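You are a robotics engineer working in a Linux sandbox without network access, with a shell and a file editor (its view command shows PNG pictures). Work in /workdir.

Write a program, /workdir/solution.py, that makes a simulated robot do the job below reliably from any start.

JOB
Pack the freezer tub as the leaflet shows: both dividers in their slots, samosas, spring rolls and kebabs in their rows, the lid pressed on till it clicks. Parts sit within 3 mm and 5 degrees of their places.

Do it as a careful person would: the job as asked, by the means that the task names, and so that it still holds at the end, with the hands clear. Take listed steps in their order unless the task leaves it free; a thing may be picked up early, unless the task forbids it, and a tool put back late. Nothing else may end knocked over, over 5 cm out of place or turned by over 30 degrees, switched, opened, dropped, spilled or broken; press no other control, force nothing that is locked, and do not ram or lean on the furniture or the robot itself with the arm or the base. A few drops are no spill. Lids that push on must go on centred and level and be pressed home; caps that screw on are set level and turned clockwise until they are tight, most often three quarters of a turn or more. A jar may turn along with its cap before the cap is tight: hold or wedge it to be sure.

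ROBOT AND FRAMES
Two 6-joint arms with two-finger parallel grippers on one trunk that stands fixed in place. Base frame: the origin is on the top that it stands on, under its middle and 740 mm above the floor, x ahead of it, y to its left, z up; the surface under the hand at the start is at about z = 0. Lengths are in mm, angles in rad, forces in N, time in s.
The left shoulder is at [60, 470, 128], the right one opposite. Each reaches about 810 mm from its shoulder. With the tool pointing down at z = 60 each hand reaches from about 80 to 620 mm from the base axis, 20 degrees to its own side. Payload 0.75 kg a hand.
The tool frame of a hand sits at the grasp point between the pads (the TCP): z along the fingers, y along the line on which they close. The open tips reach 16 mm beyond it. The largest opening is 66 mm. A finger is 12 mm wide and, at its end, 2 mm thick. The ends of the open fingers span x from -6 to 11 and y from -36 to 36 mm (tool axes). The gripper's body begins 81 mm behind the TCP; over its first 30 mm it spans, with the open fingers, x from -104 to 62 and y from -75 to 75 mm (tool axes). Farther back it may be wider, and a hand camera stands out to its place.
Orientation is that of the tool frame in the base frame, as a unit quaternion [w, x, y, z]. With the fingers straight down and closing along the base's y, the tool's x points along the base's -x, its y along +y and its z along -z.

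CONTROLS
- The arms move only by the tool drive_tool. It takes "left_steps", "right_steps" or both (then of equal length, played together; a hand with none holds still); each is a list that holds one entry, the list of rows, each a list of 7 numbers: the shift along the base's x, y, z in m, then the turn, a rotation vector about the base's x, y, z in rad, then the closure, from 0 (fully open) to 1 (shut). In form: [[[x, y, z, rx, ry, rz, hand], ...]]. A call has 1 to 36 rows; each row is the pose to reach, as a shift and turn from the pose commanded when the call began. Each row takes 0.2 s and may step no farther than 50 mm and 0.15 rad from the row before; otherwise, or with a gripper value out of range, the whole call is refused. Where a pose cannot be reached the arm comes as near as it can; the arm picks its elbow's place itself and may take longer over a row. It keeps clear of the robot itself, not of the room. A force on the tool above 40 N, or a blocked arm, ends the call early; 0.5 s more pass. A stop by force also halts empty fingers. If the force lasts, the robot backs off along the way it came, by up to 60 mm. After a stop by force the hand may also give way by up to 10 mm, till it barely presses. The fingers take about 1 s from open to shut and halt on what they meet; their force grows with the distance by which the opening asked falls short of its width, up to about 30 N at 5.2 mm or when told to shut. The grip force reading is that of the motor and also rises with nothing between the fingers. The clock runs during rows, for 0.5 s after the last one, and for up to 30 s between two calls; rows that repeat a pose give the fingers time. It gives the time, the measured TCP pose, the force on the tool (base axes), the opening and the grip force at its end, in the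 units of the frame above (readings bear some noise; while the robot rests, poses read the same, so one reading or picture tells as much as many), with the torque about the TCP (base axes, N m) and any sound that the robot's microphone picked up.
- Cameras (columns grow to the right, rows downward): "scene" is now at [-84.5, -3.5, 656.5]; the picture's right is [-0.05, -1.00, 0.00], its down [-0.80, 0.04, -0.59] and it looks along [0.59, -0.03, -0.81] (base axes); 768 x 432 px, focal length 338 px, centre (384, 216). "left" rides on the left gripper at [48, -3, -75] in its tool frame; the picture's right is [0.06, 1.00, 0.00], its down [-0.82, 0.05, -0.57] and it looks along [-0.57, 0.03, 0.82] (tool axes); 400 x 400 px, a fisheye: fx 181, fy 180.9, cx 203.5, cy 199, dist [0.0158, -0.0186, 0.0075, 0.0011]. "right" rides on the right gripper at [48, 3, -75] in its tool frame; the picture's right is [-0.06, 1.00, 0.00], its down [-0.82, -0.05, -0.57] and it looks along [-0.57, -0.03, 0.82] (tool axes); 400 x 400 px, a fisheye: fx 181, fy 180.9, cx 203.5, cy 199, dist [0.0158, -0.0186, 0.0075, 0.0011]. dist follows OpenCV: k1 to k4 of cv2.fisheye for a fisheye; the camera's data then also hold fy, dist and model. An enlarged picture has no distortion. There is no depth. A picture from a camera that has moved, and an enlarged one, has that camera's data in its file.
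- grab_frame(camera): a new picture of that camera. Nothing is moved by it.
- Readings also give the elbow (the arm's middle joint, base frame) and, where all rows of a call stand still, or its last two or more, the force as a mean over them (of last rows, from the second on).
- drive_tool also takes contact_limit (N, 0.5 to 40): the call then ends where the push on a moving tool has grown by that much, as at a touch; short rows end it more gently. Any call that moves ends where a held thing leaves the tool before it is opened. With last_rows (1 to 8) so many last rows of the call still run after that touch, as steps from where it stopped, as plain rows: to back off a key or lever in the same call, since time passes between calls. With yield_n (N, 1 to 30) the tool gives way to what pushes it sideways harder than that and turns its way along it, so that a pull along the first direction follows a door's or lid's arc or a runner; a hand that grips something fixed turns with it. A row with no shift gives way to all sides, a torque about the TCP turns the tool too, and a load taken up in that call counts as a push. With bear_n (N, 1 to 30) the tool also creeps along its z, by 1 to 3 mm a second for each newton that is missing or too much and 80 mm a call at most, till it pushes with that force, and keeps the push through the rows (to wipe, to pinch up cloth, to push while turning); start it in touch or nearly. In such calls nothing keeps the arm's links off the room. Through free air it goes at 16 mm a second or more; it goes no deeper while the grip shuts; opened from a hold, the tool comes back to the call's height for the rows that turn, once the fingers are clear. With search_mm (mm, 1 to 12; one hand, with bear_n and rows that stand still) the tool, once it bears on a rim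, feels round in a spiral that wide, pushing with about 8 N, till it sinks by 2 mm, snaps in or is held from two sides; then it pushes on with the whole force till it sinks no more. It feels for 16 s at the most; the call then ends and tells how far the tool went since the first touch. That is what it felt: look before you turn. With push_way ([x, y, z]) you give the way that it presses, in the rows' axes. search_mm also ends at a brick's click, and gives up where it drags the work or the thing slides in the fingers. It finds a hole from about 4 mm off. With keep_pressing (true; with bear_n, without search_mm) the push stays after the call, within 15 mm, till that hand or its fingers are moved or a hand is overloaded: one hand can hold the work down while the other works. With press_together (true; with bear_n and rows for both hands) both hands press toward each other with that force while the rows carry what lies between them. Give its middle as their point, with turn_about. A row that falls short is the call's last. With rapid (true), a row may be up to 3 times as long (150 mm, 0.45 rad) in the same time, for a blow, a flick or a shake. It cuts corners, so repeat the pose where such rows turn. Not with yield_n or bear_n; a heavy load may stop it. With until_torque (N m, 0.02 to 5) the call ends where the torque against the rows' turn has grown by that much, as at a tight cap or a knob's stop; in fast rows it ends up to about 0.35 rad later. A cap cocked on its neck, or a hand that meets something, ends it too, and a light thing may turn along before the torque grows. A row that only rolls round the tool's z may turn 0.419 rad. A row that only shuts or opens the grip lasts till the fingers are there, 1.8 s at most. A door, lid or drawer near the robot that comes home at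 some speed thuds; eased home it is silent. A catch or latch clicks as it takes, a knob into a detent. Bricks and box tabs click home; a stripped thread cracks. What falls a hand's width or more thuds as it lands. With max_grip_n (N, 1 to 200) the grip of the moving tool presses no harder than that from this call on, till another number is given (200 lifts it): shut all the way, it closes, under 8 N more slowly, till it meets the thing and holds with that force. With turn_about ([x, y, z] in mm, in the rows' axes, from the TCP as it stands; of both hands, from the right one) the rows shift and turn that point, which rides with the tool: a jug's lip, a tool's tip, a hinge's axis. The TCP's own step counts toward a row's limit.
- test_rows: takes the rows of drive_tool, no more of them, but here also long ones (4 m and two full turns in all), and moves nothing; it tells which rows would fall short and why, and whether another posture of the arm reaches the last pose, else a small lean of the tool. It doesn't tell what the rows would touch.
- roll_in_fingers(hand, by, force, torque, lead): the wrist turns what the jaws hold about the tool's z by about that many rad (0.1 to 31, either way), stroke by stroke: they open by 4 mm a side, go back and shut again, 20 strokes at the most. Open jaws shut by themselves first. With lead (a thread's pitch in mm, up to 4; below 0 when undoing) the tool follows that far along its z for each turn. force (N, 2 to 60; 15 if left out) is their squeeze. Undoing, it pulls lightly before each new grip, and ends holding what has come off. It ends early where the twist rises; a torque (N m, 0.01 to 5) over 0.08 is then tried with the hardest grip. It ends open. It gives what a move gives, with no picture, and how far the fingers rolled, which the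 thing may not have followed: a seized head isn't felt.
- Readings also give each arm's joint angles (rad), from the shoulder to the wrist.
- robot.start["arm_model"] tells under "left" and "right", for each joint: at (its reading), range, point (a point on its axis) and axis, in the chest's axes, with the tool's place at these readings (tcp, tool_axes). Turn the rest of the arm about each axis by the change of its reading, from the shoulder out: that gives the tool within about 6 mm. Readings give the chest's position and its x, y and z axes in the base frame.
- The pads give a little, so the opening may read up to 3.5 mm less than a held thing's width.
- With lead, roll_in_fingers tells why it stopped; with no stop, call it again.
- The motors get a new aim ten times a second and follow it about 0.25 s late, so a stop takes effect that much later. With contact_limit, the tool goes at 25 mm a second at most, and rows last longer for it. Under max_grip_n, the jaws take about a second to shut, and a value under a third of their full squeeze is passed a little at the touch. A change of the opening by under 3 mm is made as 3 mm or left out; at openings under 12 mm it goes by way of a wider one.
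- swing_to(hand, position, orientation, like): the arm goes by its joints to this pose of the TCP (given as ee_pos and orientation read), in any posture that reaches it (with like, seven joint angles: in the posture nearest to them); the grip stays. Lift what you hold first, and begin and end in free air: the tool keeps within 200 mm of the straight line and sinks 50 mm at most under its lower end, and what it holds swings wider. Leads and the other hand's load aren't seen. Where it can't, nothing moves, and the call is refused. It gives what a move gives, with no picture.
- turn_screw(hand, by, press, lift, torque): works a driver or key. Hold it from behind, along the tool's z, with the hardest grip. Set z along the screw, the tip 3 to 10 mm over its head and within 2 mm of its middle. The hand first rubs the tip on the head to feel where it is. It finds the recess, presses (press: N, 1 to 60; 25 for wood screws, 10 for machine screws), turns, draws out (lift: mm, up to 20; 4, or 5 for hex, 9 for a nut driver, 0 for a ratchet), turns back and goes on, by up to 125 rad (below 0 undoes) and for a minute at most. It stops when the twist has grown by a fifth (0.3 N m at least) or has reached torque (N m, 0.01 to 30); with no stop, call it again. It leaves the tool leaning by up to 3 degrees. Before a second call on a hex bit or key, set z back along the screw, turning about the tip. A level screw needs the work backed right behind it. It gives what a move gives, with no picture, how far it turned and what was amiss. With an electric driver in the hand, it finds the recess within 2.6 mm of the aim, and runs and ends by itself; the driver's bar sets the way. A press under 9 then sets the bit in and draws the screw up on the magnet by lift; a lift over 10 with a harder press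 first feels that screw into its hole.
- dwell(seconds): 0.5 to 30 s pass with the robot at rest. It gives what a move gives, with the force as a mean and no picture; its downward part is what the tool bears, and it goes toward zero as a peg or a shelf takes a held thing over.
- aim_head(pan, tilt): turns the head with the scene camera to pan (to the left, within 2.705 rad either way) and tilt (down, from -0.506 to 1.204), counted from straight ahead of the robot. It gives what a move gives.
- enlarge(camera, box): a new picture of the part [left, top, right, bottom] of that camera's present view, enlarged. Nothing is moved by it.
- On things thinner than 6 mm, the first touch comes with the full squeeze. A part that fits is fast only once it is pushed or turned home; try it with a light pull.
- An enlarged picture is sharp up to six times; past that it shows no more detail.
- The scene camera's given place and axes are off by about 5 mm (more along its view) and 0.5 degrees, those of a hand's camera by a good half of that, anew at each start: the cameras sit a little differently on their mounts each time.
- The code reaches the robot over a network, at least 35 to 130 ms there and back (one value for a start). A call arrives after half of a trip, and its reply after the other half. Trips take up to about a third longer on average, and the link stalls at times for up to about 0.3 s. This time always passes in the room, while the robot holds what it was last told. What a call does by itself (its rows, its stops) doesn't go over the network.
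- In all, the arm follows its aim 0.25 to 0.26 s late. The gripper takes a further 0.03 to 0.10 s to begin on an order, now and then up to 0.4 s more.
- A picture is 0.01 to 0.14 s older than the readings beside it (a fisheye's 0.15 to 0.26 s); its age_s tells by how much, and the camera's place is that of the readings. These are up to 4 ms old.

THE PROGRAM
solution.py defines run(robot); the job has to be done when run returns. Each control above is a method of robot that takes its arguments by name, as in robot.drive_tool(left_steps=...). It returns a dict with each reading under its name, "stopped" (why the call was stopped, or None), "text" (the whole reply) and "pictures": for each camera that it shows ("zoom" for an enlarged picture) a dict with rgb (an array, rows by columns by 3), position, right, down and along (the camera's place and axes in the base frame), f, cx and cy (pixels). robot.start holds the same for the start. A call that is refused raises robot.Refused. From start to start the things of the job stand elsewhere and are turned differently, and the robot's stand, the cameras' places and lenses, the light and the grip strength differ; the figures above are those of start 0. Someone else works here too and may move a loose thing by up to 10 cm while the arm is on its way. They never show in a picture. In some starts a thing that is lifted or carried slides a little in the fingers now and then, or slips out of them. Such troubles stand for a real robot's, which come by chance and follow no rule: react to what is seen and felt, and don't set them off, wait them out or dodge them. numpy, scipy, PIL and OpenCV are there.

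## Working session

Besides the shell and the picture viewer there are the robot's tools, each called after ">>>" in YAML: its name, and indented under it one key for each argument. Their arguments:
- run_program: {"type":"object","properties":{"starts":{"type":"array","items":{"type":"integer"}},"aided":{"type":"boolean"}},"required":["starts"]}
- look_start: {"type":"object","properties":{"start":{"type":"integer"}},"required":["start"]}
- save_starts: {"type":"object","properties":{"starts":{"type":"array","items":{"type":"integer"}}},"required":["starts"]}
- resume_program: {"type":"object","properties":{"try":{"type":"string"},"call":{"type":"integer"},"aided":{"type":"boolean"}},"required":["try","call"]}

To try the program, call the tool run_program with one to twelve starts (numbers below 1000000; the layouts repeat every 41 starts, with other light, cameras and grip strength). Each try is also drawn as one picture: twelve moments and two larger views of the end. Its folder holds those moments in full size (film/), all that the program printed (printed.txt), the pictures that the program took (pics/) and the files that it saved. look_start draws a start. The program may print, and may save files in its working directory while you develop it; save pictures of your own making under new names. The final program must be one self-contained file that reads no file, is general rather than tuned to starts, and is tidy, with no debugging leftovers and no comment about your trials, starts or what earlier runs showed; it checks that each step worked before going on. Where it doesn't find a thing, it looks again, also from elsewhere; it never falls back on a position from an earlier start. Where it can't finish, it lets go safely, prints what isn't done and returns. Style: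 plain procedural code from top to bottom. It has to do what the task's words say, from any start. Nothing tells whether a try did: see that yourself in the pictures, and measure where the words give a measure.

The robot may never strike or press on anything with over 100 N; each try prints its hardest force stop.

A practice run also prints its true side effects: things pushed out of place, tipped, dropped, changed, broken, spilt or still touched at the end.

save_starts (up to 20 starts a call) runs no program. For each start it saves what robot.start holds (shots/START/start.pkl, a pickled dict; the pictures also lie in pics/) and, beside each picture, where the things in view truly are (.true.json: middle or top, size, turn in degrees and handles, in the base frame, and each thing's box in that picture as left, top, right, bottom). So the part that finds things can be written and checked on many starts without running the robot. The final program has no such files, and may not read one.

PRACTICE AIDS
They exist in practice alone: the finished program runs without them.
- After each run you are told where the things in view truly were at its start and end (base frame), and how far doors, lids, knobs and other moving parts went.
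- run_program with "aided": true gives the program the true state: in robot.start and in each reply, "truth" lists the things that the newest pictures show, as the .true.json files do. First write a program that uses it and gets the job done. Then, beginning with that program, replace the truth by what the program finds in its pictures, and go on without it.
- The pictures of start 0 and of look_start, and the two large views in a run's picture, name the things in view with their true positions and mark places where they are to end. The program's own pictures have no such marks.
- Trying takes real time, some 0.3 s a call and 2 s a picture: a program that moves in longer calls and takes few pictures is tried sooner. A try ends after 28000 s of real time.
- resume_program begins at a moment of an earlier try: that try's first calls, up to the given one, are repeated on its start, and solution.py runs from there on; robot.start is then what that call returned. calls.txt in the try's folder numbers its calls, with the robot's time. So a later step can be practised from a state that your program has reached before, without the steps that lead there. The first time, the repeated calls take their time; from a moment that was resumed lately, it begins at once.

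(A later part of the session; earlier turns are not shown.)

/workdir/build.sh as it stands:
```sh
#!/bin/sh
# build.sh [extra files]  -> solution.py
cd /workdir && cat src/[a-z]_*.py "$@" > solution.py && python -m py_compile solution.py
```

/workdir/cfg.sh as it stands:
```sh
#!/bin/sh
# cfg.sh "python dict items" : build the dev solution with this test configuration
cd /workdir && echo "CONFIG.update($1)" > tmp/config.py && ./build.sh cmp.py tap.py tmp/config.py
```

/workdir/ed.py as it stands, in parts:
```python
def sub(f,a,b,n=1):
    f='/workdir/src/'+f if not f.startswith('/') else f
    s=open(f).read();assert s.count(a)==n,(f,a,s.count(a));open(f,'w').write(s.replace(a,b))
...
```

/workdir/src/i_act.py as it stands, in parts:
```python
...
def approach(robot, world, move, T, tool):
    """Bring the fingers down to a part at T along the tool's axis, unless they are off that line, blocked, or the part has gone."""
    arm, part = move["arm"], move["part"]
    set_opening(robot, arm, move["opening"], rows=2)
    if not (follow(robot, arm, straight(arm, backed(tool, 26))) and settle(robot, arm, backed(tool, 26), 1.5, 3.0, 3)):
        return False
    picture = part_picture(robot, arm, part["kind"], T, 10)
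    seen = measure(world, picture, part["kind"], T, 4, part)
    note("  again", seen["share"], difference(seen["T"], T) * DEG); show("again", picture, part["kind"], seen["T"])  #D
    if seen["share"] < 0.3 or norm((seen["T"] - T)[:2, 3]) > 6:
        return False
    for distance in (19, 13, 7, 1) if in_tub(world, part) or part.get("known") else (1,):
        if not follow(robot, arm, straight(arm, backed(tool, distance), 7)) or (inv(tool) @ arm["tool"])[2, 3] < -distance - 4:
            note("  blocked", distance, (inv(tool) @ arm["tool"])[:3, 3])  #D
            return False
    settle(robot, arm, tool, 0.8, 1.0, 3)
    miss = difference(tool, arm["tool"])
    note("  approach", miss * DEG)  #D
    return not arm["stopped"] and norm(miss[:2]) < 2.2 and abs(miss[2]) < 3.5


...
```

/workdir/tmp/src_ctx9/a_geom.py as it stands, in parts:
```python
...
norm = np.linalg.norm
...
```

```bash
cd /workdir && cat src/j_run.py; cat src/a_geom.py
```

```text
# ---------------------------------------------------------------- the job

FAR_SAMOSA, SHORT_OF_WALL = 2, 15.0
MOST_MOVES = 24


def holders(world):
    """For each place in the tub, the part that is at it or nearly so, or None, and how far off that is."""
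    found = []
    for kind, place in PLACES:
        offsets = [(offset(kind, part["T"], world["tub"] @ place), part) for part in world["parts"] if part["kind"] == kind]
        miss, part = min(offsets, key=lambda pair: pair[0], default=(np.inf, None))
        found.append((part, miss) if miss < 10 else (None, np.inf))
    return found


def next_job(world, first_open):
    """The place to work on and the parts that may go there. What lies astray in the tub goes first."""
    held = [part for part, _ in holders(world)]
    loose = [part for part in world["parts"] if all(part is not other for other in held)]
    astray = [part for part in loose if in_tub(world, part) or (part["kind"] in FOODS and part.get("known"))]
    astray = max(filter(trusted, astray), key=lambda part: part["T"][2, 3], default=None)
    if astray:
        return next(number for number, (kind, _) in enumerate(PLACES) if kind == astray["kind"] and not held[number]), [astray]
    return first_open, [held[first_open]] if held[first_open] else [part for part in loose if part["kind"] == PLACES[first_open][0]]


def choose_slide(world, arms, part, goal, allowed):
    """Push a samosa that lies in line toward its place, first not quite and then by what was missing.

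    One that has gone too far or has drifted to a side is drawn back, toward the other side.
    """
    ahead, aside = apply(inv(goal), part["T"][:3, 3])[:2]
    last = part.get("last", {})
    if tilt_of(part["T"]) > rad(12) or abs(aside) > 12 or ahead < -25:
        return None
    if ahead < -1 and abs(aside) < allowed - 0.3 and abs(wrap(yaw_of(part["T"]) - yaw_of(goal), 2 * np.pi / 3)) < rad(12):
        arms, aim = ([last["arm"]], min(2.5, last["aim"] - ahead)) if "aim" in last else (arms, -1.0)
        move = plan_slide(world, arms, part, goal @ flat_pose(aim, 0, 0), 1)
        return move and dict(move, aim=aim)
    short = goal @ flat_pose(1 - SHORT_OF_WALL, np.clip(-0.6 * aside, -1.2, 1.2), 0)
    return plan_slide(world, arms, part, short, -1) if ahead > -9 else None


def choose_move(world, arms, parts, number, allowed):
    """The next move toward a place. The fingers have no room at the far samosa's, so that one is set down short and pushed."""
    kind, goal = PLACES[number][0], world["tub"] @ PLACES[number][1]
    if number == FAR_SAMOSA:
        if len(parts) == 1 and (move := choose_slide(world, arms, parts[0], goal, allowed)):
            return move
        goal = goal @ flat_pose(-SHORT_OF_WALL, 0, 0)
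    moves = [plan_move(world, arms, part, goal) for part in parts if tilt_of(part["T"]) < rad(8) or kind not in FOODS]
    moves += [plan_pickup(world, arms, part, goal) for part in parts if tilt_of(part["T"]) > rad(30) and kind == "divider"]
    move = cheapest(moves)
    if kind in FOODS and (not move or move["cost"] > 13):
        relays = filter(None, (plan_relay(world, arms, part, goal) for part in parts))
        move = next((relay for relay in relays if not move or relay["onward"] + 2.5 < move["cost"]), move)
    if kind in FOODS and (not move or move["cost"] > 18):
        move = cheapest([move] + [plan_rescue(world, arms, part, goal) for part in parts] + [plan_rake(world, arms, part) for part in parts])
    return move


def pack(robot, world, arms):
    """Fill the places in the leaflet's order, looking after each move. Returns the numbers of those that stay open."""
    tries, allowed = [0] * len(PLACES), [1.8] * len(PLACES)
    while not any(part["kind"] == "lid" and part.get("seated") for part in world["parts"]):
        survey(robot, world)
        keep(arms, world); report(world, tries)  #D
        misses = [miss for _, miss in holders(world)]
        allowed = [max(limit, 2.4) if miss <= limit else limit for miss, limit in zip(misses, allowed)]
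        todo = [number for number, miss in enumerate(misses) if miss > allowed[number] or number == len(PLACES) - 1]
        for part in world["parts"]:
            if part["kind"] != "lid" and len(todo) == 1:
                part["known"] = True
        number, parts = next_job(world, todo[0])
        parts = list(filter(trusted, parts))
        if stop_here(number): return summary(world, tries)  #D
        if tries[number] >= MOST_MOVES:
            summary(world, tries)  #D
            return todo
        move = choose_move(world, arms, parts, number, allowed[number])
        note_move(number, move)  #D
        tries[number] += 1 if move else 3
        if move:
            carry_out(robot, world, move)
        elif parts:
            inspect(robot, world, nearer_arm(arms, parts[0]), parts[0])
        else:
            look_around(robot, world, arms, PLACES[number][0])
        if misses[number] < np.inf:
            allowed[number] = min(2.9, allowed[number] + 0.15)
    lid = measure(world, tub_picture(robot, world["scene"], world["tub"]), "lid", world["tub"] @ PLACES[-1][1], 4)
    summary(world, tries)  #D
    return [] if lid["share"] > 0.6 and offset("lid", lid["T"], world["tub"] @ PLACES[-1][1]) < 5 else [len(PLACES) - 1]


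def run(robot):
    world = None
    try:
        arms = [new_arm(robot, name) for name in SIDE]
        world = set_up(robot, arms)
        if not world:
            print("Nothing is done: the tub could not be made out.")
            return
        todo = pack(robot, world, arms)
    except robot.Refused as refusal:
        print("The robot refused a move:", refusal)
        todo = [number for number, (_, miss) in enumerate(holders(world)) if miss > 3] if world else range(len(PLACES))
    print("Not done: " + ", ".join(PLACES[number][0] for number in todo) if todo else "The tub is packed and closed.")
"""Pack the freezer tub: two dividers, three rows of food, then the lid.

Poses are 4 x 4 matrices in the base frame, in mm. The arms' readings are too coarse for the job, so
the cameras and the arms are first calibrated on the tub, and each part is then measured by fitting its
outline to the pictures: before the grasp, in the hand and at its place.
"""
import contextlib
import itertools

import cv2
import numpy as np
from scipy.ndimage import gaussian_filter
from scipy.optimize import least_squares
from scipy.spatial import ConvexHull, cKDTree
from scipy.spatial.transform import Rotation

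inv = np.linalg.inv
norm = np.linalg.norm
rad = np.radians
UP = np.array([0.0, 0.0, 1.0])


# ---------------------------------------------------------------- poses

def pose(turn=np.eye(3), place=(0, 0, 0)):
    T = np.eye(4)
    T[:3, :3], T[:3, 3] = turn, place
    return T


def spin(vector):
    return Rotation.from_rotvec(vector).as_matrix()


def flat_pose(x, y, z, yaw=0.0):
    return pose(spin(UP * yaw), (x, y, z))


def small_pose(step):
    return pose(spin(step[3:6]), step[:3])


def nudged(T, step):
    """T shifted along the base's axes and turned about its own origin."""
    return pose(spin(step[3:6]) @ T[:3, :3], T[:3, 3] + step[:3])


def raised(T, height):
    return pose(T[:3, :3], T[:3, 3] + UP * height)


def backed(tool, distance):
    return tool @ flat_pose(0, 0, -distance)


def difference(A, B):
    """The step that nudges B to A."""
    return np.r_[A[:3, 3] - B[:3, 3], Rotation.from_matrix(A[:3, :3] @ B[:3, :3].T).as_rotvec()]


def apply(T, points):
    return np.asarray(points, float) @ T[:3, :3].T + T[:3, 3]


def yaw_of(T):
    return np.arctan2(T[1, 0] - T[0, 1], T[0, 0] + T[1, 1])


def tilt_of(T):
    return np.arccos(min(1.0, abs(T[2, 2])))


def right_way_up(T):
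    return T if T[2, 2] > 0 else T @ np.diag([1, -1, -1, 1])


def unit(vectors):
    return vectors / (norm(vectors, axis=-1, keepdims=True) + 1e-12)


def wrap(angle, period=2 * np.pi):
    return (angle + period / 2) % period - period / 2


def pointing_down(yaw=0.0, lean=(0.0, 0.0)):
    """Tool axes with the fingers down, turned by yaw and then leant about the base's x and y."""
    return spin([lean[0], lean[1], 0]) @ spin(UP * yaw) @ np.diag([-1.0, 1.0, -1.0])


# ---------------------------------------------------------------- the arms' geometry

SIDE = {"left": 1, "right": -1}
SHOULDER = {"left": np.array([60.0, 470.0, 128.0]), "right": np.array([60.0, -470.0, 128.0])}
UPPER_ARM, FOREARM, HAND = np.array([60.0, 0.0, 300.0]), 300.0, 199.7
JOINT_LOW = np.array([-3.05, -1.81, 0.04, -3.05, -1.83, -3.05])
JOINT_HIGH = np.array([3.05, 1.22, 3.10, 3.05, 2.19, 3.05])


def about_y(angle):
    c, s = np.cos(angle), np.sin(angle)
    return np.array([[c, 0, s], [0, 1, 0], [-s, 0, c]])


def about_z(angle):
    c, s = np.cos(angle), np.sin(angle)
    return np.array([[c, -s, 0], [s, c, 0], [0, 0, 1]])


def chain(arm, q):
    """The tool's pose at these joint angles, and a point and the direction of each joint's axis."""
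    waist = about_z(q[0])
    upper = waist @ about_y(q[1])
    fore = upper @ about_y(q[2])
    rolled = fore @ about_z(q[3])
    tool = rolled @ about_y(q[4]) @ about_z(q[5])
    elbow = SHOULDER[arm] + upper @ UPPER_ARM
    wrist = elbow + fore[:, 2] * FOREARM
    points = np.array([SHOULDER[arm], SHOULDER[arm], elbow, wrist, wrist, wrist])
    axes = np.array([UP, waist[:, 1], waist[:, 1], fore[:, 2], rolled[:, 1], tool[:, 2]])
    return pose(tool, wrist + tool[:, 2] * HAND), points, axes


def forward(arm, q):
    return chain(arm, q)[0]


def jacobian(arm, q):
    T, points, axes = chain(arm, q)
    return np.c_[np.cross(axes, T[:3, 3] - points), axes].T


def backward(arm, T):
    """Joint angles for a tool pose, with the elbow up; NaN where it is out of reach."""
    wrist = T[:3, 3] - T[:3, 2] * HAND - SHOULDER[arm]
    span, upper = norm(wrist), norm(UPPER_ARM)
    if not 100 < span < upper + FOREARM - 1:
        return np.full(6, np.nan)
    waist = np.arctan2(wrist[1], wrist[0])
    slope = np.arctan2(np.hypot(wrist[0], wrist[1]), wrist[2])
    rise = np.arccos((upper ** 2 + span ** 2 - FOREARM ** 2) / (2 * upper * span))
    drop = np.arccos((FOREARM ** 2 + span ** 2 - upper ** 2) / (2 * FOREARM * span))
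    shoulder = slope - rise - np.arctan2(UPPER_ARM[0], UPPER_ARM[2])
    rest = (about_z(waist) @ about_y(slope + drop)).T @ T[:3, :3]
    return np.array([waist, shoulder, slope + drop - shoulder, np.arctan2(rest[1, 2], rest[0, 2]),
                     np.arccos(np.clip(rest[2, 2], -1, 1)), np.arctan2(rest[2, 1], -rest[2, 0])])
```

```bash
cd /workdir && python - <<'EOF'
from ed import *
sub("src/i_act.py", '''    if seen["share"] < 0.3 or norm((seen["T"] - T)[:2, 3]) > 6:
        return False
''', '''    moved = (seen["T"] - T)[:3, 3]
    if part["kind"] == "divider":  # from so near, one end is out of view and says nothing of where it lies lengthwise
        moved -= 0.65 * (moved @ T[:3, 0]) * T[:3, 0]
    if seen["share"] < 0.3 or norm(moved[:2]) > 6:
        return False
''')
EOF
cat ed.py; grep -n "moved" src/i_act.py; ./cfg.sh "drop={},stop=1"
```

```text
def sub(f,a,b,n=1):
    f='/workdir/src/'+f if not f.startswith('/') else f
    s=open(f).read();assert s.count(a)==n,(f,a,s.count(a));open(f,'w').write(s.replace(a,b))
def cut(f,a,b,new):
    """replace from the start of a up to (not including) b"""
    f='/workdir/src/'+f if not f.startswith('/') else f
    s=open(f).read();assert s.count(a)==1,(f,a,s.count(a));i=s.index(a);j=s.index(b,i+1) if b else len(s);open(f,'w').write(s[:i]+new+s[j:])
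Traceback (most recent call last):
  File "<stdin>", line 2, in <module>
  File "/workdir/ed.py", line 3, in sub
    s=open(f).read();assert s.count(a)==n,(f,a,s.count(a));open(f,'w').write(s.replace(a,b))
      ~~~~^^^
FileNotFoundError: [Errno 2] No such file or directory: '/workdir/src/src/i_act.py'
```

```bash
cd /workdir && python - <<'EOF'
from ed import *
sub("i_act.py", '''    if seen["share"] < 0.3 or norm((seen["T"] - T)[:2, 3]) > 6:
        return False
''', '''    moved = (seen["T"] - T)[:3, 3]
    if part["kind"] == "divider":  # from so near, one end is out of view, so it is measured poorly lengthwise
        moved -= 0.65 * (moved @ T[:3, 0]) * T[:3, 0]
    if seen["share"] < 0.3 or norm(moved[:2]) > 6:
        return False
''')
EOF
grep -n "moved" src/i_act.py; ./cfg.sh "drop={},stop=2"; grep -n "def stop_here" -A6 solution.py
```

```text
41:    moved = (seen["T"] - T)[:3, 3]
43:        moved -= 0.65 * (moved @ T[:3, 0]) * T[:3, 0]
44:    if seen["share"] < 0.3 or norm(moved[:2]) > 6:
1975:def stop_here(number): return number>CONFIG['stop']
1976-def inject(move,world):
1977-    """let the part fall after a random number of rows"""
1978-    kind=move['part']['kind']
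1979-    if 'rng' not in INJ: INJ['rng']=np.random.default_rng(int(abs(sum(TAP.start['left_joint angles'])*1e4+TAP.start['head pan, tilt'][0]*1e5))+CONFIG.get('seed',0));INJ['n']={}
1980-    n=INJ['n'][kind]=INJ['n'].get(kind,0)+1
1981-    INJ['rows']=None
```

```bash
cd /workdir && ./cfg.sh "drop={},stop=1"; tail -3 solution.py | cut -c1-200
```

```text
def holders(world):
    return [({},0) if n in CONFIG.get('skip',()) else h for n,h in enumerate(_holders(world))]
CONFIG.update(drop={},stop=1)
```

>>> run_program:
  starts: [21,62,103]
  aided: true

```text
start 21: the program ran to its end; ended at 280 s after 164 calls; force stops 0; side effects: none; picture: runs/048_start21/film.png
truly, at the start (base frame, mm): freezer tub middle [402.0, -8.0, 33.0], turned -90.0 degrees; teal divider middle [245.0, -8.0, 38.0], turned -90.0 degrees; teal divider middle [205.0, -8.0, 38.0], turned -90.0 degrees; samosa middle [253.0, 276.0, 23.0], turned -82.0 degrees; samosa middle [405.0, 266.0, 23.0], turned 153.0 degrees; samosa middle [539.0, 404.0, 13.0], turned -121.0 degrees; spring roll middle [418.0, 416.0, 24.0], turned 107.0 degrees; spring roll middle [365.0, 380.0, 24.0], turned -94.0 degrees; spring roll middle [107.0, 177.0, 12.0], turned -45.0 degrees; spring roll middle [137.0, 322.0, 12.0], turned 109.0 degrees; kebab middle [496.0, 201.0, 21.0], turned -37.0 degrees; kebab middle [367.0, 164.0, 21.0], turned -98.0 degrees; kebab middle [131.0, 251.0, 9.0], turned 79.0 degrees; kebab middle [207.0, 203.0, 21.0], turned -12.0 degrees; clear lid middle [353.0, -352.0, 27.0], turned 100.0 degrees; yellow napkin middle [386.0, -594.0, 18.0], its own corners [[355.0, -617.0, 1.0], [272.0, -558.0, 13.0], [461.0, -622.0, 18.0], [483.0, -660.0, 1.0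]], 20% lying open
truly, at the end (base frame, mm): freezer tub middle [402.0, -7.0, 33.0], turned -90.0 degrees; teal divider middle [401.0, -63.0, 34.0], turned -180.0 degrees; teal divider middle [402.0, 42.0, 34.0], turned 0.0 degrees; samosa middle [253.0, 276.0, 23.0], turned -82.0 degrees; samosa middle [405.0, 266.0, 23.0], turned 153.0 degrees; samosa middle [539.0, 403.0, 13.0], turned -121.0 degrees; spring roll middle [418.0, 416.0, 24.0], turned 107.0 degrees; spring roll middle [365.0, 380.0, 24.0], turned -94.0 degrees; spring roll middle [107.0, 177.0, 12.0], turned -45.0 degrees; spring roll middle [137.0, 322.0, 12.0], turned 109.0 degrees; kebab middle [496.0, 201.0, 21.0], turned -37.0 degrees; kebab middle [367.0, 164.0, 21.0], turned -98.0 degrees; kebab middle [131.0, 251.0, 9.0], turned 79.0 degrees; kebab middle [207.0, 203.0, 21.0], turned -12.0 degrees; clear lid middle [353.0, -352.0, 27.0], turned 100.0 degrees; yellow napkin middle [386.0, -594.0, 18.0], its own corners [[355.0, -617.0, 1.0], [272.0, -558.0, 13.0], [461.0, -622.0, 18.0], [483.0, -660.0, 1.0]], 20% lying open
tries 11000000000000 worst (407.9, 5) (45.0, 8)
The tub is packed and closed.
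calls 165 pics 63 cpu 13

start 62: the program ran to its end; ended at 266 s after 157 calls; force stops 0; side effects: none; picture: runs/048_start62/film.png
truly, at the start (base frame, mm): freezer tub middle [402.0, -8.0, 33.0], turned -90.0 degrees; teal divider middle [245.0, -8.0, 38.0], turned -90.0 degrees; teal divider middle [205.0, -8.0, 38.0], turned -90.0 degrees; samosa middle [253.0, 276.0, 23.0], turned -82.0 degrees; samosa middle [405.0, 266.0, 23.0], turned 153.0 degrees; samosa middle [539.0, 404.0, 13.0], turned -121.0 degrees; spring roll middle [418.0, 416.0, 24.0], turned 107.0 degrees; spring roll middle [365.0, 380.0, 24.0], turned -94.0 degrees; spring roll middle [107.0, 177.0, 12.0], turned -45.0 degrees; spring roll middle [137.0, 322.0, 12.0], turned 109.0 degrees; kebab middle [496.0, 201.0, 21.0], turned -37.0 degrees; kebab middle [367.0, 164.0, 21.0], turned -98.0 degrees; kebab middle [131.0, 251.0, 9.0], turned 79.0 degrees; kebab middle [207.0, 203.0, 21.0], turned -12.0 degrees; clear lid middle [353.0, -352.0, 27.0], turned 100.0 degrees; yellow napkin middle [386.0, -594.0, 18.0], its own corners [[355.0, -617.0, 1.0], [272.0, -558.0, 13.0], [461.0, -622.0, 18.0], [483.0, -660.0, 1.0]], 20% lying open
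truly, at the end (base frame, mm): freezer tub middle [401.0, -10.0, 33.0], turned -90.0 degrees; teal divider middle [401.0, -66.0, 34.0], turned 180.0 degrees; teal divider middle [402.0, 39.0, 34.0], turned 0.0 degrees; samosa middle [253.0, 276.0, 23.0], turned -82.0 degrees; samosa middle [405.0, 266.0, 23.0], turned 153.0 degrees; samosa middle [539.0, 403.0, 13.0], turned -121.0 degrees; spring roll middle [418.0, 416.0, 24.0], turned 107.0 degrees; spring roll middle [365.0, 380.0, 24.0], turned -94.0 degrees; spring roll middle [107.0, 177.0, 12.0], turned -45.0 degrees; spring roll middle [137.0, 322.0, 12.0], turned 109.0 degrees; kebab middle [496.0, 201.0, 21.0], turned -37.0 degrees; kebab middle [367.0, 164.0, 21.0], turned -98.0 degrees; kebab middle [131.0, 251.0, 9.0], turned 79.0 degrees; kebab middle [207.0, 203.0, 21.0], turned -12.0 degrees; clear lid middle [353.0, -352.0, 27.0], turned 100.0 degrees; yellow napkin middle [386.0, -594.0, 18.0], its own corners [[355.0, -617.0, 1.0], [272.0, -558.0, 13.0], [461.0, -622.0, 18.0], [483.0, -660.0, 1.0]], 20% lying open
tries 11000000000000 worst (410.5, 5) (45.0, 8)
The tub is packed and closed.
calls 158 pics 63 cpu 13

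start 103: the program ran to its end; ended at 315 s after 187 calls; force stops 0; side effects: none; picture: runs/048_start103/film.png
truly, at the start (base frame, mm): freezer tub middle [402.0, -8.0, 33.0], turned -90.0 degrees; teal divider middle [245.0, -8.0, 38.0], turned -90.0 degrees; teal divider middle [205.0, -8.0, 38.0], turned -90.0 degrees; samosa middle [253.0, 276.0, 23.0], turned -82.0 degrees; samosa middle [405.0, 266.0, 23.0], turned 153.0 degrees; samosa middle [539.0, 404.0, 13.0], turned -121.0 degrees; spring roll middle [418.0, 416.0, 24.0], turned 107.0 degrees; spring roll middle [365.0, 380.0, 24.0], turned -94.0 degrees; spring roll middle [107.0, 177.0, 12.0], turned -45.0 degrees; spring roll middle [137.0, 322.0, 12.0], turned 109.0 degrees; kebab middle [496.0, 201.0, 21.0], turned -37.0 degrees; kebab middle [367.0, 164.0, 21.0], turned -98.0 degrees; kebab middle [131.0, 251.0, 9.0], turned 79.0 degrees; kebab middle [207.0, 203.0, 21.0], turned -12.0 degrees; clear lid middle [353.0, -352.0, 27.0], turned 100.0 degrees; yellow napkin middle [386.0, -594.0, 18.0], its own corners [[355.0, -617.0, 1.0], [272.0, -558.0, 13.0], [461.0, -622.0, 18.0], [483.0, -660.0, 1.0]], 20% lying open
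truly, at the end (base frame, mm): freezer tub middle [403.0, -9.0, 33.0], turned -90.0 degrees; teal divider middle [403.0, -65.0, 34.0], turned 180.0 degrees; teal divider middle [403.0, 39.0, 34.0], turned 0.0 degrees; samosa middle [253.0, 276.0, 23.0], turned -82.0 degrees; samosa middle [405.0, 266.0, 23.0], turned 153.0 degrees; samosa middle [539.0, 403.0, 13.0], turned -121.0 degrees; spring roll middle [418.0, 416.0, 24.0], turned 107.0 degrees; spring roll middle [365.0, 380.0, 24.0], turned -94.0 degrees; spring roll middle [107.0, 177.0, 12.0], turned -45.0 degrees; spring roll middle [137.0, 322.0, 12.0], turned 109.0 degrees; kebab middle [496.0, 201.0, 21.0], turned -37.0 degrees; kebab middle [367.0, 164.0, 21.0], turned -98.0 degrees; kebab middle [131.0, 251.0, 9.0], turned 79.0 degrees; kebab middle [207.0, 203.0, 21.0], turned -12.0 degrees; clear lid middle [353.0, -352.0, 27.0], turned 100.0 degrees; yellow napkin middle [386.0, -594.0, 18.0], its own corners [[355.0, -617.0, 1.0], [272.0, -558.0, 13.0], [461.0, -622.0, 18.0], [483.0, -660.0, 1.0]], 20% lying open
tries 11000000000000 worst (410.1, 5) (45.0, 8)
The tub is packed and closed.
calls 188 pics 67 cpu 13
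```

```bash
cd /workdir && ./cfg.sh "drop={},stop=99"
```

```text
(no output)
```

>>> run_program:
  starts: [61,62,63,64,65,66,67,68,69,70]
  aided: true

```text
start 61: the program ran to its end; ended at 1099 s after 634 calls; force stops 0; side effects: none; picture: runs/049_start61/film.png
truly, at the start (base frame, mm): freezer tub middle [402.0, -8.0, 33.0], turned -90.0 degrees; teal divider middle [245.0, -8.0, 38.0], turned -90.0 degrees; teal divider middle [205.0, -8.0, 38.0], turned -90.0 degrees; samosa middle [194.0, 181.0, 23.0], turned -108.0 degrees; samosa middle [353.0, 273.0, 23.0], turned -102.0 degrees; samosa middle [453.0, 276.0, 23.0], turned -86.0 degrees; spring roll middle [478.0, 384.0, 24.0], turned 173.0 degrees; spring roll middle [365.0, 380.0, 24.0], turned -94.0 degrees; spring roll middle [295.0, 380.0, 24.0], turned -88.0 degrees; spring roll middle [220.0, 475.0, 12.0], turned 1.0 degrees; kebab middle [465.0, 187.0, 21.0], turned -90.0 degrees; kebab middle [400.0, 175.0, 21.0], turned -11.0 degrees; kebab middle [260.0, 283.0, 21.0], turned -126.0 degrees; kebab middle [130.0, 318.0, 9.0], turned 107.0 degrees; clear lid middle [350.0, -300.0, 27.0], turned 0.0 degrees; yellow napkin middle [386.0, -594.0, 18.0], its own corners [[355.0, -617.0, 1.0], [272.0, -558.0, 13.0], [461.0, -622.0, 18.0], [483.0, -660.0, 1.0]], 20% lying open
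truly, at the end (base frame, mm): freezer tub middle [402.0, -4.0, 33.0], turned -90.0 degrees; teal divider middle [402.0, -60.0, 34.0], turned -180.0 degrees; teal divider middle [402.0, 45.0, 34.0], turned 0.0 degrees; samosa middle [471.0, 79.0, 27.0], turned 150.0 degrees; samosa middle [397.0, 80.0, 27.0], turned 150.0 degrees; samosa middle [338.0, 87.0, 27.0], turned -90.0 degrees; spring roll middle [482.0, -7.0, 28.0], turned 90.0 degrees; spring roll middle [375.0, -8.0, 28.0], turned -90.0 degrees; spring roll middle [429.0, -8.0, 28.0], turned -90.0 degrees; spring roll middle [321.0, -7.0, 28.0], turned 90.0 degrees; kebab middle [428.0, -98.0, 25.0], turned 165.0 degrees; kebab middle [375.0, -100.0, 25.0], turned -71.0 degrees; kebab middle [483.0, -97.0, 25.0], turned -50.0 degrees; kebab middle [323.0, -98.0, 25.0], turned -163.0 degrees; clear lid middle [402.0, -4.0, 61.0], turned 90.0 degrees; yellow napkin middle [386.0, -594.0, 18.0], its own corners [[355.0, -617.0, 1.0], [272.0, -558.0, 13.0], [461.0, -622.0, 18.0], [483.0, -660.0, 1.0]], 20% lying open
tries 11312111121111 worst (2.2, 12) (0.0, 13)
The tub is packed and closed.
calls 635 pics 173 cpu 38

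start 62: the program ran to its end; ended at 1206 s after 712 calls; force stops 0; side effects: none; picture: runs/049_start62/film.png
truly, at the start (base frame, mm): freezer tub middle [402.0, -8.0, 33.0], turned -90.0 degrees; teal divider middle [245.0, -8.0, 38.0], turned -90.0 degrees; teal divider middle [205.0, -8.0, 38.0], turned -90.0 degrees; samosa middle [253.0, 276.0, 23.0], turned -82.0 degrees; samosa middle [405.0, 266.0, 23.0], turned 153.0 degrees; samosa middle [539.0, 404.0, 13.0], turned -121.0 degrees; spring roll middle [418.0, 416.0, 24.0], turned 107.0 degrees; spring roll middle [365.0, 380.0, 24.0], turned -94.0 degrees; spring roll middle [107.0, 177.0, 12.0], turned -45.0 degrees; spring roll middle [137.0, 322.0, 12.0], turned 109.0 degrees; kebab middle [496.0, 201.0, 21.0], turned -37.0 degrees; kebab middle [367.0, 164.0, 21.0], turned -98.0 degrees; kebab middle [131.0, 251.0, 9.0], turned 79.0 degrees; kebab middle [207.0, 203.0, 21.0], turned -12.0 degrees; clear lid middle [353.0, -352.0, 27.0], turned 100.0 degrees; yellow napkin middle [386.0, -594.0, 18.0], its own corners [[355.0, -617.0, 1.0], [272.0, -558.0, 13.0], [461.0, -622.0, 18.0], [483.0, -660.0, 1.0]], 20% lying open
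truly, at the end (base frame, mm): freezer tub middle [403.0, -9.0, 33.0], turned -90.0 degrees; teal divider middle [403.0, -65.0, 34.0], turned 180.0 degrees; teal divider middle [404.0, 40.0, 34.0], turned 0.0 degrees; samosa middle [399.0, 76.0, 27.0], turned 150.0 degrees; samosa middle [472.0, 75.0, 27.0], turned 151.0 degrees; samosa middle [328.0, 75.0, 27.0], turned 150.0 degrees; spring roll middle [483.0, -11.0, 28.0], turned -90.0 degrees; spring roll middle [376.0, -12.0, 28.0], turned -90.0 degrees; spring roll middle [430.0, -13.0, 28.0], turned -90.0 degrees; spring roll middle [321.0, -12.0, 28.0], turned 90.0 degrees; kebab middle [322.0, -103.0, 25.0], turned -37.0 degrees; kebab middle [376.0, -104.0, 25.0], turned -128.0 degrees; kebab middle [483.0, -104.0, 25.0], turned 154.0 degrees; kebab middle [430.0, -103.0, 25.0], turned 4.0 degrees; clear lid middle [403.0, -9.0, 61.0], turned 90.0 degrees; yellow napkin middle [386.0, -594.0, 18.0], its own corners [[355.0, -617.0, 1.0], [272.0, -558.0, 13.0], [461.0, -622.0, 18.0], [483.0, -660.0, 1.0]], 20% lying open
tries 11332111131111 worst (1.8, 5) (1.0, 2)
The tub is packed and closed.
calls 713 pics 195 cpu 53

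start 63: the program ran to its end; ended at 1287 s after 768 calls; force stops 0; side effects: none; picture: runs/049_start63/film.png
truly, at the start (base frame, mm): freezer tub middle [402.0, -108.0, 33.0], turned -90.0 degrees; teal divider middle [245.0, -108.0, 38.0], turned -90.0 degrees; teal divider middle [205.0, -108.0, 38.0], turned -90.0 degrees; samosa middle [194.0, 75.0, 23.0], turned -134.0 degrees; samosa middle [353.0, 173.0, 23.0], turned -102.0 degrees; samosa middle [496.0, 184.0, 23.0], turned 119.0 degrees; spring roll middle [568.0, 292.0, 12.0], turned -78.0 degrees; spring roll middle [457.0, 287.0, 24.0], turned 49.0 degrees; spring roll middle [108.0, 86.0, 12.0], turned 89.0 degrees; spring roll middle [192.0, 335.0, 22.0], turned 113.0 degrees; kebab middle [496.0, 100.0, 21.0], turned 7.0 degrees; kebab middle [385.0, 87.0, 21.0], turned -20.0 degrees; kebab middle [108.0, -26.0, 9.0], turned -45.0 degrees; kebab middle [128.0, 229.0, 9.0], turned 124.0 degrees; clear lid middle [354.0, -440.0, 27.0], turned -174.0 degrees; yellow napkin middle [386.0, -694.0, 18.0], its own corners [[355.0, -717.0, 1.0], [272.0, -658.0, 13.0], [461.0, -722.0, 18.0], [483.0, -760.0, 1.0]], 20% lying open
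truly, at the end (base frame, mm): freezer tub middle [401.0, -108.0, 33.0], turned -90.0 degrees; teal divider middle [401.0, -164.0, 34.0], turned 180.0 degrees; teal divider middle [402.0, -59.0, 34.0], turned 180.0 degrees; samosa middle [483.0, -17.0, 27.0], turned -91.0 degrees; samosa middle [327.0, -24.0, 27.0], turned 150.0 degrees; samosa middle [398.0, -23.0, 27.0], turned 150.0 degrees; spring roll middle [374.0, -110.0, 28.0], turned -90.0 degrees; spring roll middle [429.0, -112.0, 28.0], turned -90.0 degrees; spring roll middle [481.0, -111.0, 28.0], turned -90.0 degrees; spring roll middle [321.0, -110.0, 28.0], turned -90.0 degrees; kebab middle [320.0, -202.0, 25.0], turned -52.0 degrees; kebab middle [427.0, -203.0, 25.0], turned -19.0 degrees; kebab middle [481.0, -203.0, 25.0], turned 89.0 degrees; kebab middle [374.0, -203.0, 25.0], turned -100.0 degrees; clear lid middle [401.0, -108.0, 61.0], turned -90.0 degrees; yellow napkin middle [386.0, -694.0, 18.0], its own corners [[355.0, -717.0, 1.0], [272.0, -658.0, 13.0], [461.0, -722.0, 18.0], [483.0, -760.0, 1.0]], 20% lying open
tries 11521111212221 worst (1.8, 8) (1.0, 2)
The tub is packed and closed.
calls 769 pics 214 cpu 62

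start 64: the program ran to its end; ended at 1418 s after 854 calls; force stops 0; side effects: none; picture: runs/049_start64/film.png
truly, at the start (base frame, mm): freezer tub middle [402.0, -108.0, 33.0], turned -90.0 degrees; teal divider middle [245.0, -108.0, 38.0], turned -90.0 degrees; teal divider middle [205.0, -108.0, 38.0], turned -90.0 degrees; samosa middle [233.0, 115.0, 23.0], turned -177.0 degrees; samosa middle [353.0, 173.0, 23.0], turned -102.0 degrees; samosa middle [490.0, 167.0, 23.0], turned -177.0 degrees; spring roll middle [501.0, 264.0, 24.0], turned 124.0 degrees; spring roll middle [387.0, 317.0, 24.0], turned -51.0 degrees; spring roll middle [260.0, 302.0, 24.0], turned -102.0 degrees; spring roll middle [168.0, 268.0, 21.0], turned -4.0 degrees; kebab middle [466.0, 66.0, 21.0], turned 14.0 degrees; kebab middle [385.0, 87.0, 21.0], turned -20.0 degrees; kebab middle [129.0, 206.0, 9.0], turned 132.0 degrees; kebab middle [214.0, 44.0, 21.0], turned 37.0 degrees; clear lid middle [350.0, -400.0, 27.0], turned 0.0 degrees; yellow napkin middle [386.0, -694.0, 18.0], its own corners [[355.0, -717.0, 1.0], [272.0, -658.0, 13.0], [461.0, -722.0, 18.0], [483.0, -760.0, 1.0]], 20% lying open
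truly, at the end (base frame, mm): freezer tub middle [405.0, -106.0, 33.0], turned -90.0 degrees; teal divider middle [405.0, -163.0, 34.0], turned -180.0 degrees; teal divider middle [405.0, -57.0, 34.0], turned -180.0 degrees; samosa middle [472.0, -21.0, 27.0], turned 149.0 degrees; samosa middle [413.0, -13.0, 27.0], turned -90.0 degrees; samosa middle [328.0, -23.0, 27.0], turned 151.0 degrees; spring roll middle [485.0, -108.0, 28.0], turned -90.0 degrees; spring roll middle [432.0, -110.0, 28.0], turned -89.0 degrees; spring roll middle [379.0, -110.0, 28.0], turned -90.0 degrees; spring roll middle [324.0, -111.0, 28.0], turned -89.0 degrees; kebab middle [325.0, -202.0, 25.0], turned 179.0 degrees; kebab middle [433.0, -201.0, 25.0], turned 10.0 degrees; kebab middle [379.0, -202.0, 25.0], turned -39.0 degrees; kebab middle [485.0, -200.0, 25.0], turned 36.0 degrees; clear lid middle [405.0, -106.0, 61.0], turned 90.0 degrees; yellow napkin middle [386.0, -694.0, 18.0], its own corners [[355.0, -717.0, 1.0], [272.0, -658.0, 13.0], [461.0, -722.0, 18.0], [483.0, -760.0, 1.0]], 20% lying open
tries 11321222321321 worst (2.0, 3) (1.0, 8)
The tub is packed and closed.
calls 855 pics 238 cpu 63

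start 65: the program ran to its end; ended at 1008 s after 607 calls; force stops 0; side effects: none; picture: runs/049_start65/film.png
truly, at the start (base frame, mm): freezer tub middle [402.0, -8.0, 33.0], turned -90.0 degrees; teal divider middle [245.0, -8.0, 38.0], turned -90.0 degrees; teal divider middle [205.0, -8.0, 38.0], turned -90.0 degrees; samosa middle [274.0, 183.0, 23.0], turned -23.0 degrees; samosa middle [381.0, 273.0, 23.0], turned -142.0 degrees; samosa middle [499.0, 288.0, 23.0], turned 59.0 degrees; spring roll middle [434.0, 408.0, 24.0], turned 58.0 degrees; spring roll middle [365.0, 380.0, 24.0], turned -94.0 degrees; spring roll middle [303.0, 426.0, 24.0], turned 101.0 degrees; spring roll middle [232.0, 333.0, 24.0], turned 85.0 degrees; kebab middle [465.0, 187.0, 21.0], turned -90.0 degrees; kebab middle [396.0, 167.0, 21.0], turned -165.0 degrees; kebab middle [147.0, 104.0, 9.0], turned 22.0 degrees; kebab middle [154.0, 314.0, 9.0], turned -58.0 degrees; clear lid middle [350.0, -300.0, 27.0], turned 0.0 degrees; white divider holder middle [225.0, -8.0, 22.0], turned -90.0 degrees
truly, at the end (base frame, mm): freezer tub middle [402.0, -8.0, 33.0], turned -90.0 degrees; teal divider middle [402.0, -64.0, 34.0], turned 180.0 degrees; teal divider middle [403.0, 41.0, 34.0], turned 0.0 degrees; samosa middle [482.0, 83.0, 27.0], turned -90.0 degrees; samosa middle [398.0, 76.0, 27.0], turned 150.0 degrees; samosa middle [328.0, 91.0, 27.0], turned 30.0 degrees; spring roll middle [428.0, -12.0, 28.0], turned -90.0 degrees; spring roll middle [321.0, -10.0, 28.0], turned -91.0 degrees; spring roll middle [376.0, -13.0, 28.0], turned 90.0 degrees; spring roll middle [482.0, -10.0, 28.0], turned -90.0 degrees; kebab middle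 [376.0, -102.0, 25.0], turned 180.0 degrees; kebab middle [321.0, -102.0, 25.0], turned -90.0 degrees; kebab middle [482.0, -103.0, 25.0], turned 37.0 degrees; kebab middle [428.0, -103.0, 25.0], turned 122.0 degrees; clear lid middle [402.0, -8.0, 61.0], turned 90.0 degrees; yellow napkin middle [387.0, -593.0, 18.0], its own corners [[355.0, -617.0, 1.0], [272.0, -558.0, 13.0], [461.0, -621.0, 18.0], [484.0, -659.0, 1.0]], 20% lying open
tries 11311111112121 worst (2.0, 4) (1.0, 8)
The tub is packed and closed.
calls 608 pics 171 cpu 44

start 66: the program ran to its end; ended at 959 s after 570 calls; force stops 0; side effects: none; picture: runs/049_start66/film.png
truly, at the start (base frame, mm): freezer tub middle [402.0, -108.0, 33.0], turned -90.0 degrees; teal divider middle [245.0, -108.0, 38.0], turned -90.0 degrees; teal divider middle [205.0, -108.0, 38.0], turned -90.0 degrees; samosa middle [170.0, 291.0, 19.0], turned -146.0 degrees; samosa middle [363.0, 293.0, 23.0], turned -54.0 degrees; samosa middle [505.0, 318.0, 23.0], turned 67.0 degrees; spring roll middle [435.0, 280.0, 24.0], turned -87.0 degrees; spring roll middle [433.0, 182.0, 24.0], turned -57.0 degrees; spring roll middle [251.0, 317.0, 24.0], turned 105.0 degrees; spring roll middle [108.0, 26.0, 12.0], turned 113.0 degrees; kebab middle [465.0, 87.0, 21.0], turned -90.0 degrees; kebab middle [385.0, 87.0, 21.0], turned -20.0 degrees; kebab middle [156.0, 140.0, 9.0], turned -67.0 degrees; kebab middle [216.0, 209.0, 21.0], turned -88.0 degrees; clear lid middle [313.0, -423.0, 27.0], turned -90.0 degrees; yellow napkin middle [386.0, -694.0, 18.0], its own corners [[355.0, -717.0, 1.0], [272.0, -658.0, 13.0], [461.0, -722.0, 18.0], [483.0, -760.0, 1.0]], 20% lying open
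truly, at the end (base frame, mm): freezer tub middle [403.0, -107.0, 33.0], turned -90.0 degrees; teal divider middle [403.0, -163.0, 34.0], turned -180.0 degrees; teal divider middle [402.0, -58.0, 34.0], turned -180.0 degrees; samosa middle [327.0, -23.0, 27.0], turned 150.0 degrees; samosa middle [483.0, -16.0, 27.0], turned -90.0 degrees; samosa middle [398.0, -9.0, 27.0], turned 31.0 degrees; spring roll middle [322.0, -109.0, 28.0], turned -90.0 degrees; spring roll middle [376.0, -109.0, 28.0], turned -90.0 degrees; spring roll middle [431.0, -111.0, 28.0], turned -89.0 degrees; spring roll middle [483.0, -112.0, 28.0], turned -90.0 degrees; kebab middle [377.0, -203.0, 25.0], turned -60.0 degrees; kebab middle [429.0, -203.0, 25.0], turned 9.0 degrees; kebab middle [482.0, -202.0, 25.0], turned -143.0 degrees; kebab middle [322.0, -201.0, 25.0], turned -11.0 degrees; clear lid middle [403.0, -107.0, 61.0], turned -90.0 degrees; yellow napkin middle [386.0, -694.0, 18.0], its own corners [[355.0, -717.0, 1.0], [272.0, -658.0, 13.0], [461.0, -722.0, 18.0], [483.0, -760.0, 1.0]], 20% lying open
tries 11212111111121 worst (2.0, 9) (1.0, 6)
The tub is packed and closed.
calls 571 pics 164 cpu 36

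start 67: the program ran to its end; ended at 1096 s after 656 calls; force stops 0; side effects: none; picture: runs/049_start67/film.png
truly, at the start (base frame, mm): freezer tub middle [402.0, -108.0, 33.0], turned -90.0 degrees; teal divider middle [245.0, -108.0, 38.0], turned -90.0 degrees; teal divider middle [205.0, -108.0, 38.0], turned -90.0 degrees; samosa middle [157.0, 245.0, 11.0], turned -126.0 degrees; samosa middle [350.0, 175.0, 23.0], turned 91.0 degrees; samosa middle [504.0, 251.0, 23.0], turned 159.0 degrees; spring roll middle [425.0, 253.0, 24.0], turned -67.0 degrees; spring roll middle [365.0, 280.0, 24.0], turned -94.0 degrees; spring roll middle [250.0, 326.0, 24.0], turned 18.0 degrees; spring roll middle [107.0, 86.0, 12.0], turned 111.0 degrees; kebab middle [471.0, 76.0, 21.0], turned 8.0 degrees; kebab middle [346.0, 82.0, 21.0], turned -5.0 degrees; kebab middle [258.0, 191.0, 21.0], turned 150.0 degrees; kebab middle [135.0, -48.0, 9.0], turned -141.0 degrees; clear lid middle [350.0, -400.0, 27.0], turned 0.0 degrees; yellow napkin middle [386.0, -694.0, 18.0], its own corners [[355.0, -717.0, 1.0], [272.0, -658.0, 13.0], [461.0, -722.0, 18.0], [483.0, -760.0, 1.0]], 20% lying open
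truly, at the end (base frame, mm): freezer tub middle [403.0, -108.0, 33.0], turned -90.0 degrees; teal divider middle [402.0, -163.0, 34.0], turned 180.0 degrees; teal divider middle [403.0, -59.0, 34.0], turned 180.0 degrees; samosa middle [327.0, -23.0, 27.0], turned 150.0 degrees; samosa middle [472.0, -10.0, 27.0], turned 28.0 degrees; samosa middle [400.0, -23.0, 27.0], turned 150.0 degrees; spring roll middle [377.0, -109.0, 28.0], turned -90.0 degrees; spring roll middle [322.0, -110.0, 28.0], turned -92.0 degrees; spring roll middle [429.0, -112.0, 28.0], turned 90.0 degrees; spring roll middle [483.0, -111.0, 28.0], turned -90.0 degrees; kebab middle [321.0, -202.0, 25.0], turned -67.0 degrees; kebab middle [429.0, -203.0, 25.0], turned 25.0 degrees; kebab middle [377.0, -203.0, 25.0], turned 105.0 degrees; kebab middle [482.0, -202.0, 25.0], turned -141.0 degrees; clear lid middle [403.0, -108.0, 61.0], turned 90.0 degrees; yellow napkin middle [386.0, -694.0, 18.0], its own corners [[355.0, -717.0, 1.0], [272.0, -658.0, 13.0], [461.0, -722.0, 18.0], [483.0, -760.0, 1.0]], 20% lying open
tries 11221121211221 worst (2.7, 7) (2.0, 8)
The tub is packed and closed.
calls 657 pics 188 cpu 47

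start 68: the program ran to its end; ended at 1731 s after 999 calls; force stops 0; side effects: none; picture: runs/049_start68/film.png
truly, at the start (base frame, mm): freezer tub middle [402.0, -108.0, 33.0], turned -90.0 degrees; teal divider middle [245.0, -108.0, 38.0], turned -90.0 degrees; teal divider middle [205.0, -108.0, 38.0], turned -90.0 degrees; samosa middle [191.0, 135.0, 23.0], turned 162.0 degrees; samosa middle [371.0, 256.0, 23.0], turned 113.0 degrees; samosa middle [385.0, 171.0, 23.0], turned -166.0 degrees; spring roll middle [466.0, 312.0, 24.0], turned -119.0 degrees; spring roll middle [545.0, 198.0, 19.0], turned -170.0 degrees; spring roll middle [300.0, 160.0, 24.0], turned -78.0 degrees; spring roll middle [137.0, -44.0, 12.0], turned -55.0 degrees; kebab middle [485.0, 89.0, 21.0], turned -130.0 degrees; kebab middle [415.0, 93.0, 21.0], turned 61.0 degrees; kebab middle [298.0, 78.0, 21.0], turned -173.0 degrees; kebab middle [201.0, 313.0, 21.0], turned -17.0 degrees; clear lid middle [350.0, -400.0, 27.0], turned 0.0 degrees; yellow napkin middle [386.0, -694.0, 18.0], its own corners [[355.0, -717.0, 1.0], [272.0, -658.0, 13.0], [461.0, -722.0, 18.0], [483.0, -760.0, 1.0]], 20% lying open
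truly, at the end (base frame, mm): freezer tub middle [403.0, -107.0, 33.0], turned -90.0 degrees; teal divider middle [403.0, -163.0, 34.0], turned -180.0 degrees; teal divider middle [403.0, -58.0, 34.0], turned -180.0 degrees; samosa middle [471.0, -22.0, 27.0], turned 151.0 degrees; samosa middle [327.0, -9.0, 27.0], turned 30.0 degrees; samosa middle [400.0, -22.0, 27.0], turned 151.0 degrees; spring roll middle [376.0, -110.0, 28.0], turned 90.0 degrees; spring roll middle [322.0, -112.0, 28.0], turned 90.0 degrees; spring roll middle [430.0, -112.0, 28.0], turned -89.0 degrees; spring roll middle [484.0, -111.0, 28.0], turned 90.0 degrees; kebab middle [322.0, -202.0, 25.0], turned 169.0 degrees; kebab middle [431.0, -201.0, 25.0], turned 161.0 degrees; kebab middle [482.0, -202.0, 25.0], turned -156.0 degrees; kebab middle [377.0, -203.0, 25.0], turned 30.0 degrees; clear lid middle [403.0, -107.0, 61.0], turned 90.0 degrees; yellow napkin middle [386.0, -694.0, 18.0], its own corners [[355.0, -717.0, 1.0], [272.0, -658.0, 13.0], [461.0, -722.0, 18.0], [483.0, -760.0, 1.0]], 20% lying open
tries 11321111278231 worst (2.0, 9) (1.0, 6)
The tub is packed and closed.
calls 1000 pics 297 cpu 153

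start 69: the program ran to its end; ended at 1373 s after 843 calls; force stops 0; side effects: none; picture: runs/049_start69/film.png
truly, at the start (base frame, mm): freezer tub middle [402.0, -108.0, 33.0], turned -90.0 degrees; teal divider middle [245.0, -108.0, 38.0], turned -90.0 degrees; teal divider middle [205.0, -108.0, 38.0], turned -90.0 degrees; samosa middle [141.0, 270.0, 11.0], turned 137.0 degrees; samosa middle [353.0, 173.0, 23.0], turned -102.0 degrees; samosa middle [459.0, 229.0, 23.0], turned -174.0 degrees; spring roll middle [506.0, 319.0, 24.0], turned -112.0 degrees; spring roll middle [427.0, 317.0, 24.0], turned 41.0 degrees; spring roll middle [295.0, 280.0, 24.0], turned -88.0 degrees; spring roll middle [236.0, 196.0, 24.0], turned -72.0 degrees; kebab middle [497.0, 110.0, 21.0], turned 116.0 degrees; kebab middle [385.0, 87.0, 21.0], turned -20.0 degrees; kebab middle [131.0, 89.0, 9.0], turned 134.0 degrees; kebab middle [116.0, 11.0, 9.0], turned -55.0 degrees; clear lid middle [318.0, -447.0, 27.0], turned -180.0 degrees; yellow napkin middle [386.0, -694.0, 18.0], its own corners [[355.0, -717.0, 1.0], [272.0, -658.0, 13.0], [461.0, -722.0, 18.0], [483.0, -760.0, 1.0]], 20% lying open
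truly, at the end (base frame, mm): freezer tub middle [400.0, -110.0, 33.0], turned -90.0 degrees; teal divider middle [401.0, -62.0, 34.0], turned 180.0 degrees; teal divider middle [401.0, -166.0, 34.0], turned 180.0 degrees; samosa middle [396.0, -12.0, 27.0], turned 32.0 degrees; samosa middle [482.0, -21.0, 27.0], turned -90.0 degrees; samosa middle [326.0, -26.0, 27.0], turned 149.0 degrees; spring roll middle [427.0, -114.0, 28.0], turned 90.0 degrees; spring roll middle [374.0, -114.0, 28.0], turned -90.0 degrees; spring roll middle [318.0, -112.0, 28.0], turned -90.0 degrees; spring roll middle [480.0, -115.0, 28.0], turned -90.0 degrees; kebab middle [319.0, -204.0, 25.0], turned 57.0 degrees; kebab middle [374.0, -206.0, 25.0], turned 10.0 degrees; kebab middle [481.0, -204.0, 25.0], turned 135.0 degrees; kebab middle [427.0, -205.0, 25.0], turned 34.0 degrees; clear lid middle [400.0, -110.0, 61.0], turned -90.0 degrees; yellow napkin middle [386.0, -694.0, 18.0], its own corners [[355.0, -717.0, 1.0], [272.0, -658.0, 13.0], [461.0, -722.0, 18.0], [483.0, -760.0, 1.0]], 20% lying open
tries 11522223111121 worst (2.7, 2) (2.0, 3)
The tub is packed and closed.
calls 844 pics 231 cpu 72

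start 70: the program ran to its end; ended at 1377 s after 791 calls; force stops 0; side effects: none; picture: runs/049_start70/film.png
truly, at the start (base frame, mm): freezer tub middle [402.0, -108.0, 33.0], turned -90.0 degrees; teal divider middle [245.0, -108.0, 38.0], turned -90.0 degrees; teal divider middle [205.0, -108.0, 38.0], turned -90.0 degrees; samosa middle [113.0, -40.0, 11.0], turned -110.0 degrees; samosa middle [353.0, 173.0, 23.0], turned -102.0 degrees; samosa middle [538.0, 189.0, 13.0], turned -169.0 degrees; spring roll middle [370.0, 291.0, 24.0], turned 98.0 degrees; spring roll middle [507.0, 284.0, 24.0], turned 142.0 degrees; spring roll middle [129.0, 121.0, 12.0], turned 94.0 degrees; spring roll middle [130.0, 256.0, 12.0], turned -29.0 degrees; kebab middle [486.0, 81.0, 21.0], turned 113.0 degrees; kebab middle [392.0, 76.0, 21.0], turned -165.0 degrees; kebab middle [268.0, 109.0, 21.0], turned -89.0 degrees; kebab middle [187.0, 64.0, 21.0], turned 99.0 degrees; clear lid middle [350.0, -400.0, 27.0], turned 0.0 degrees; yellow napkin middle [386.0, -694.0, 18.0], its own corners [[355.0, -717.0, 1.0], [272.0, -658.0, 13.0], [461.0, -722.0, 18.0], [483.0, -760.0, 1.0]], 20% lying open
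truly, at the end (base frame, mm): freezer tub middle [403.0, -105.0, 33.0], turned -90.0 degrees; teal divider middle [403.0, -56.0, 34.0], turned 180.0 degrees; teal divider middle [404.0, -161.0, 34.0], turned 180.0 degrees; samosa middle [473.0, -21.0, 27.0], turned 151.0 degrees; samosa middle [411.0, -14.0, 27.0], turned -90.0 degrees; samosa middle [328.0, -6.0, 27.0], turned 30.0 degrees; spring roll middle [376.0, -107.0, 28.0], turned 90.0 degrees; spring roll middle [430.0, -107.0, 28.0], turned 90.0 degrees; spring roll middle [485.0, -109.0, 28.0], turned -90.0 degrees; spring roll middle [322.0, -108.0, 28.0], turned 89.0 degrees; kebab middle [322.0, -200.0, 25.0], turned 53.0 degrees; kebab middle [378.0, -200.0, 25.0], turned -16.0 degrees; kebab middle [430.0, -201.0, 25.0], turned -75.0 degrees; kebab middle [483.0, -200.0, 25.0], turned 99.0 degrees; clear lid middle [403.0, -105.0, 61.0], turned 90.0 degrees; yellow napkin middle [386.0, -694.0, 18.0], its own corners [[355.0, -717.0, 1.0], [272.0, -658.0, 13.0], [461.0, -722.0, 18.0], [483.0, -760.0, 1.0]], 20% lying open
tries 11414211111321 worst (2.0, 11) (1.0, 8)
The tub is packed and closed.
calls 792 pics 222 cpu 58
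```

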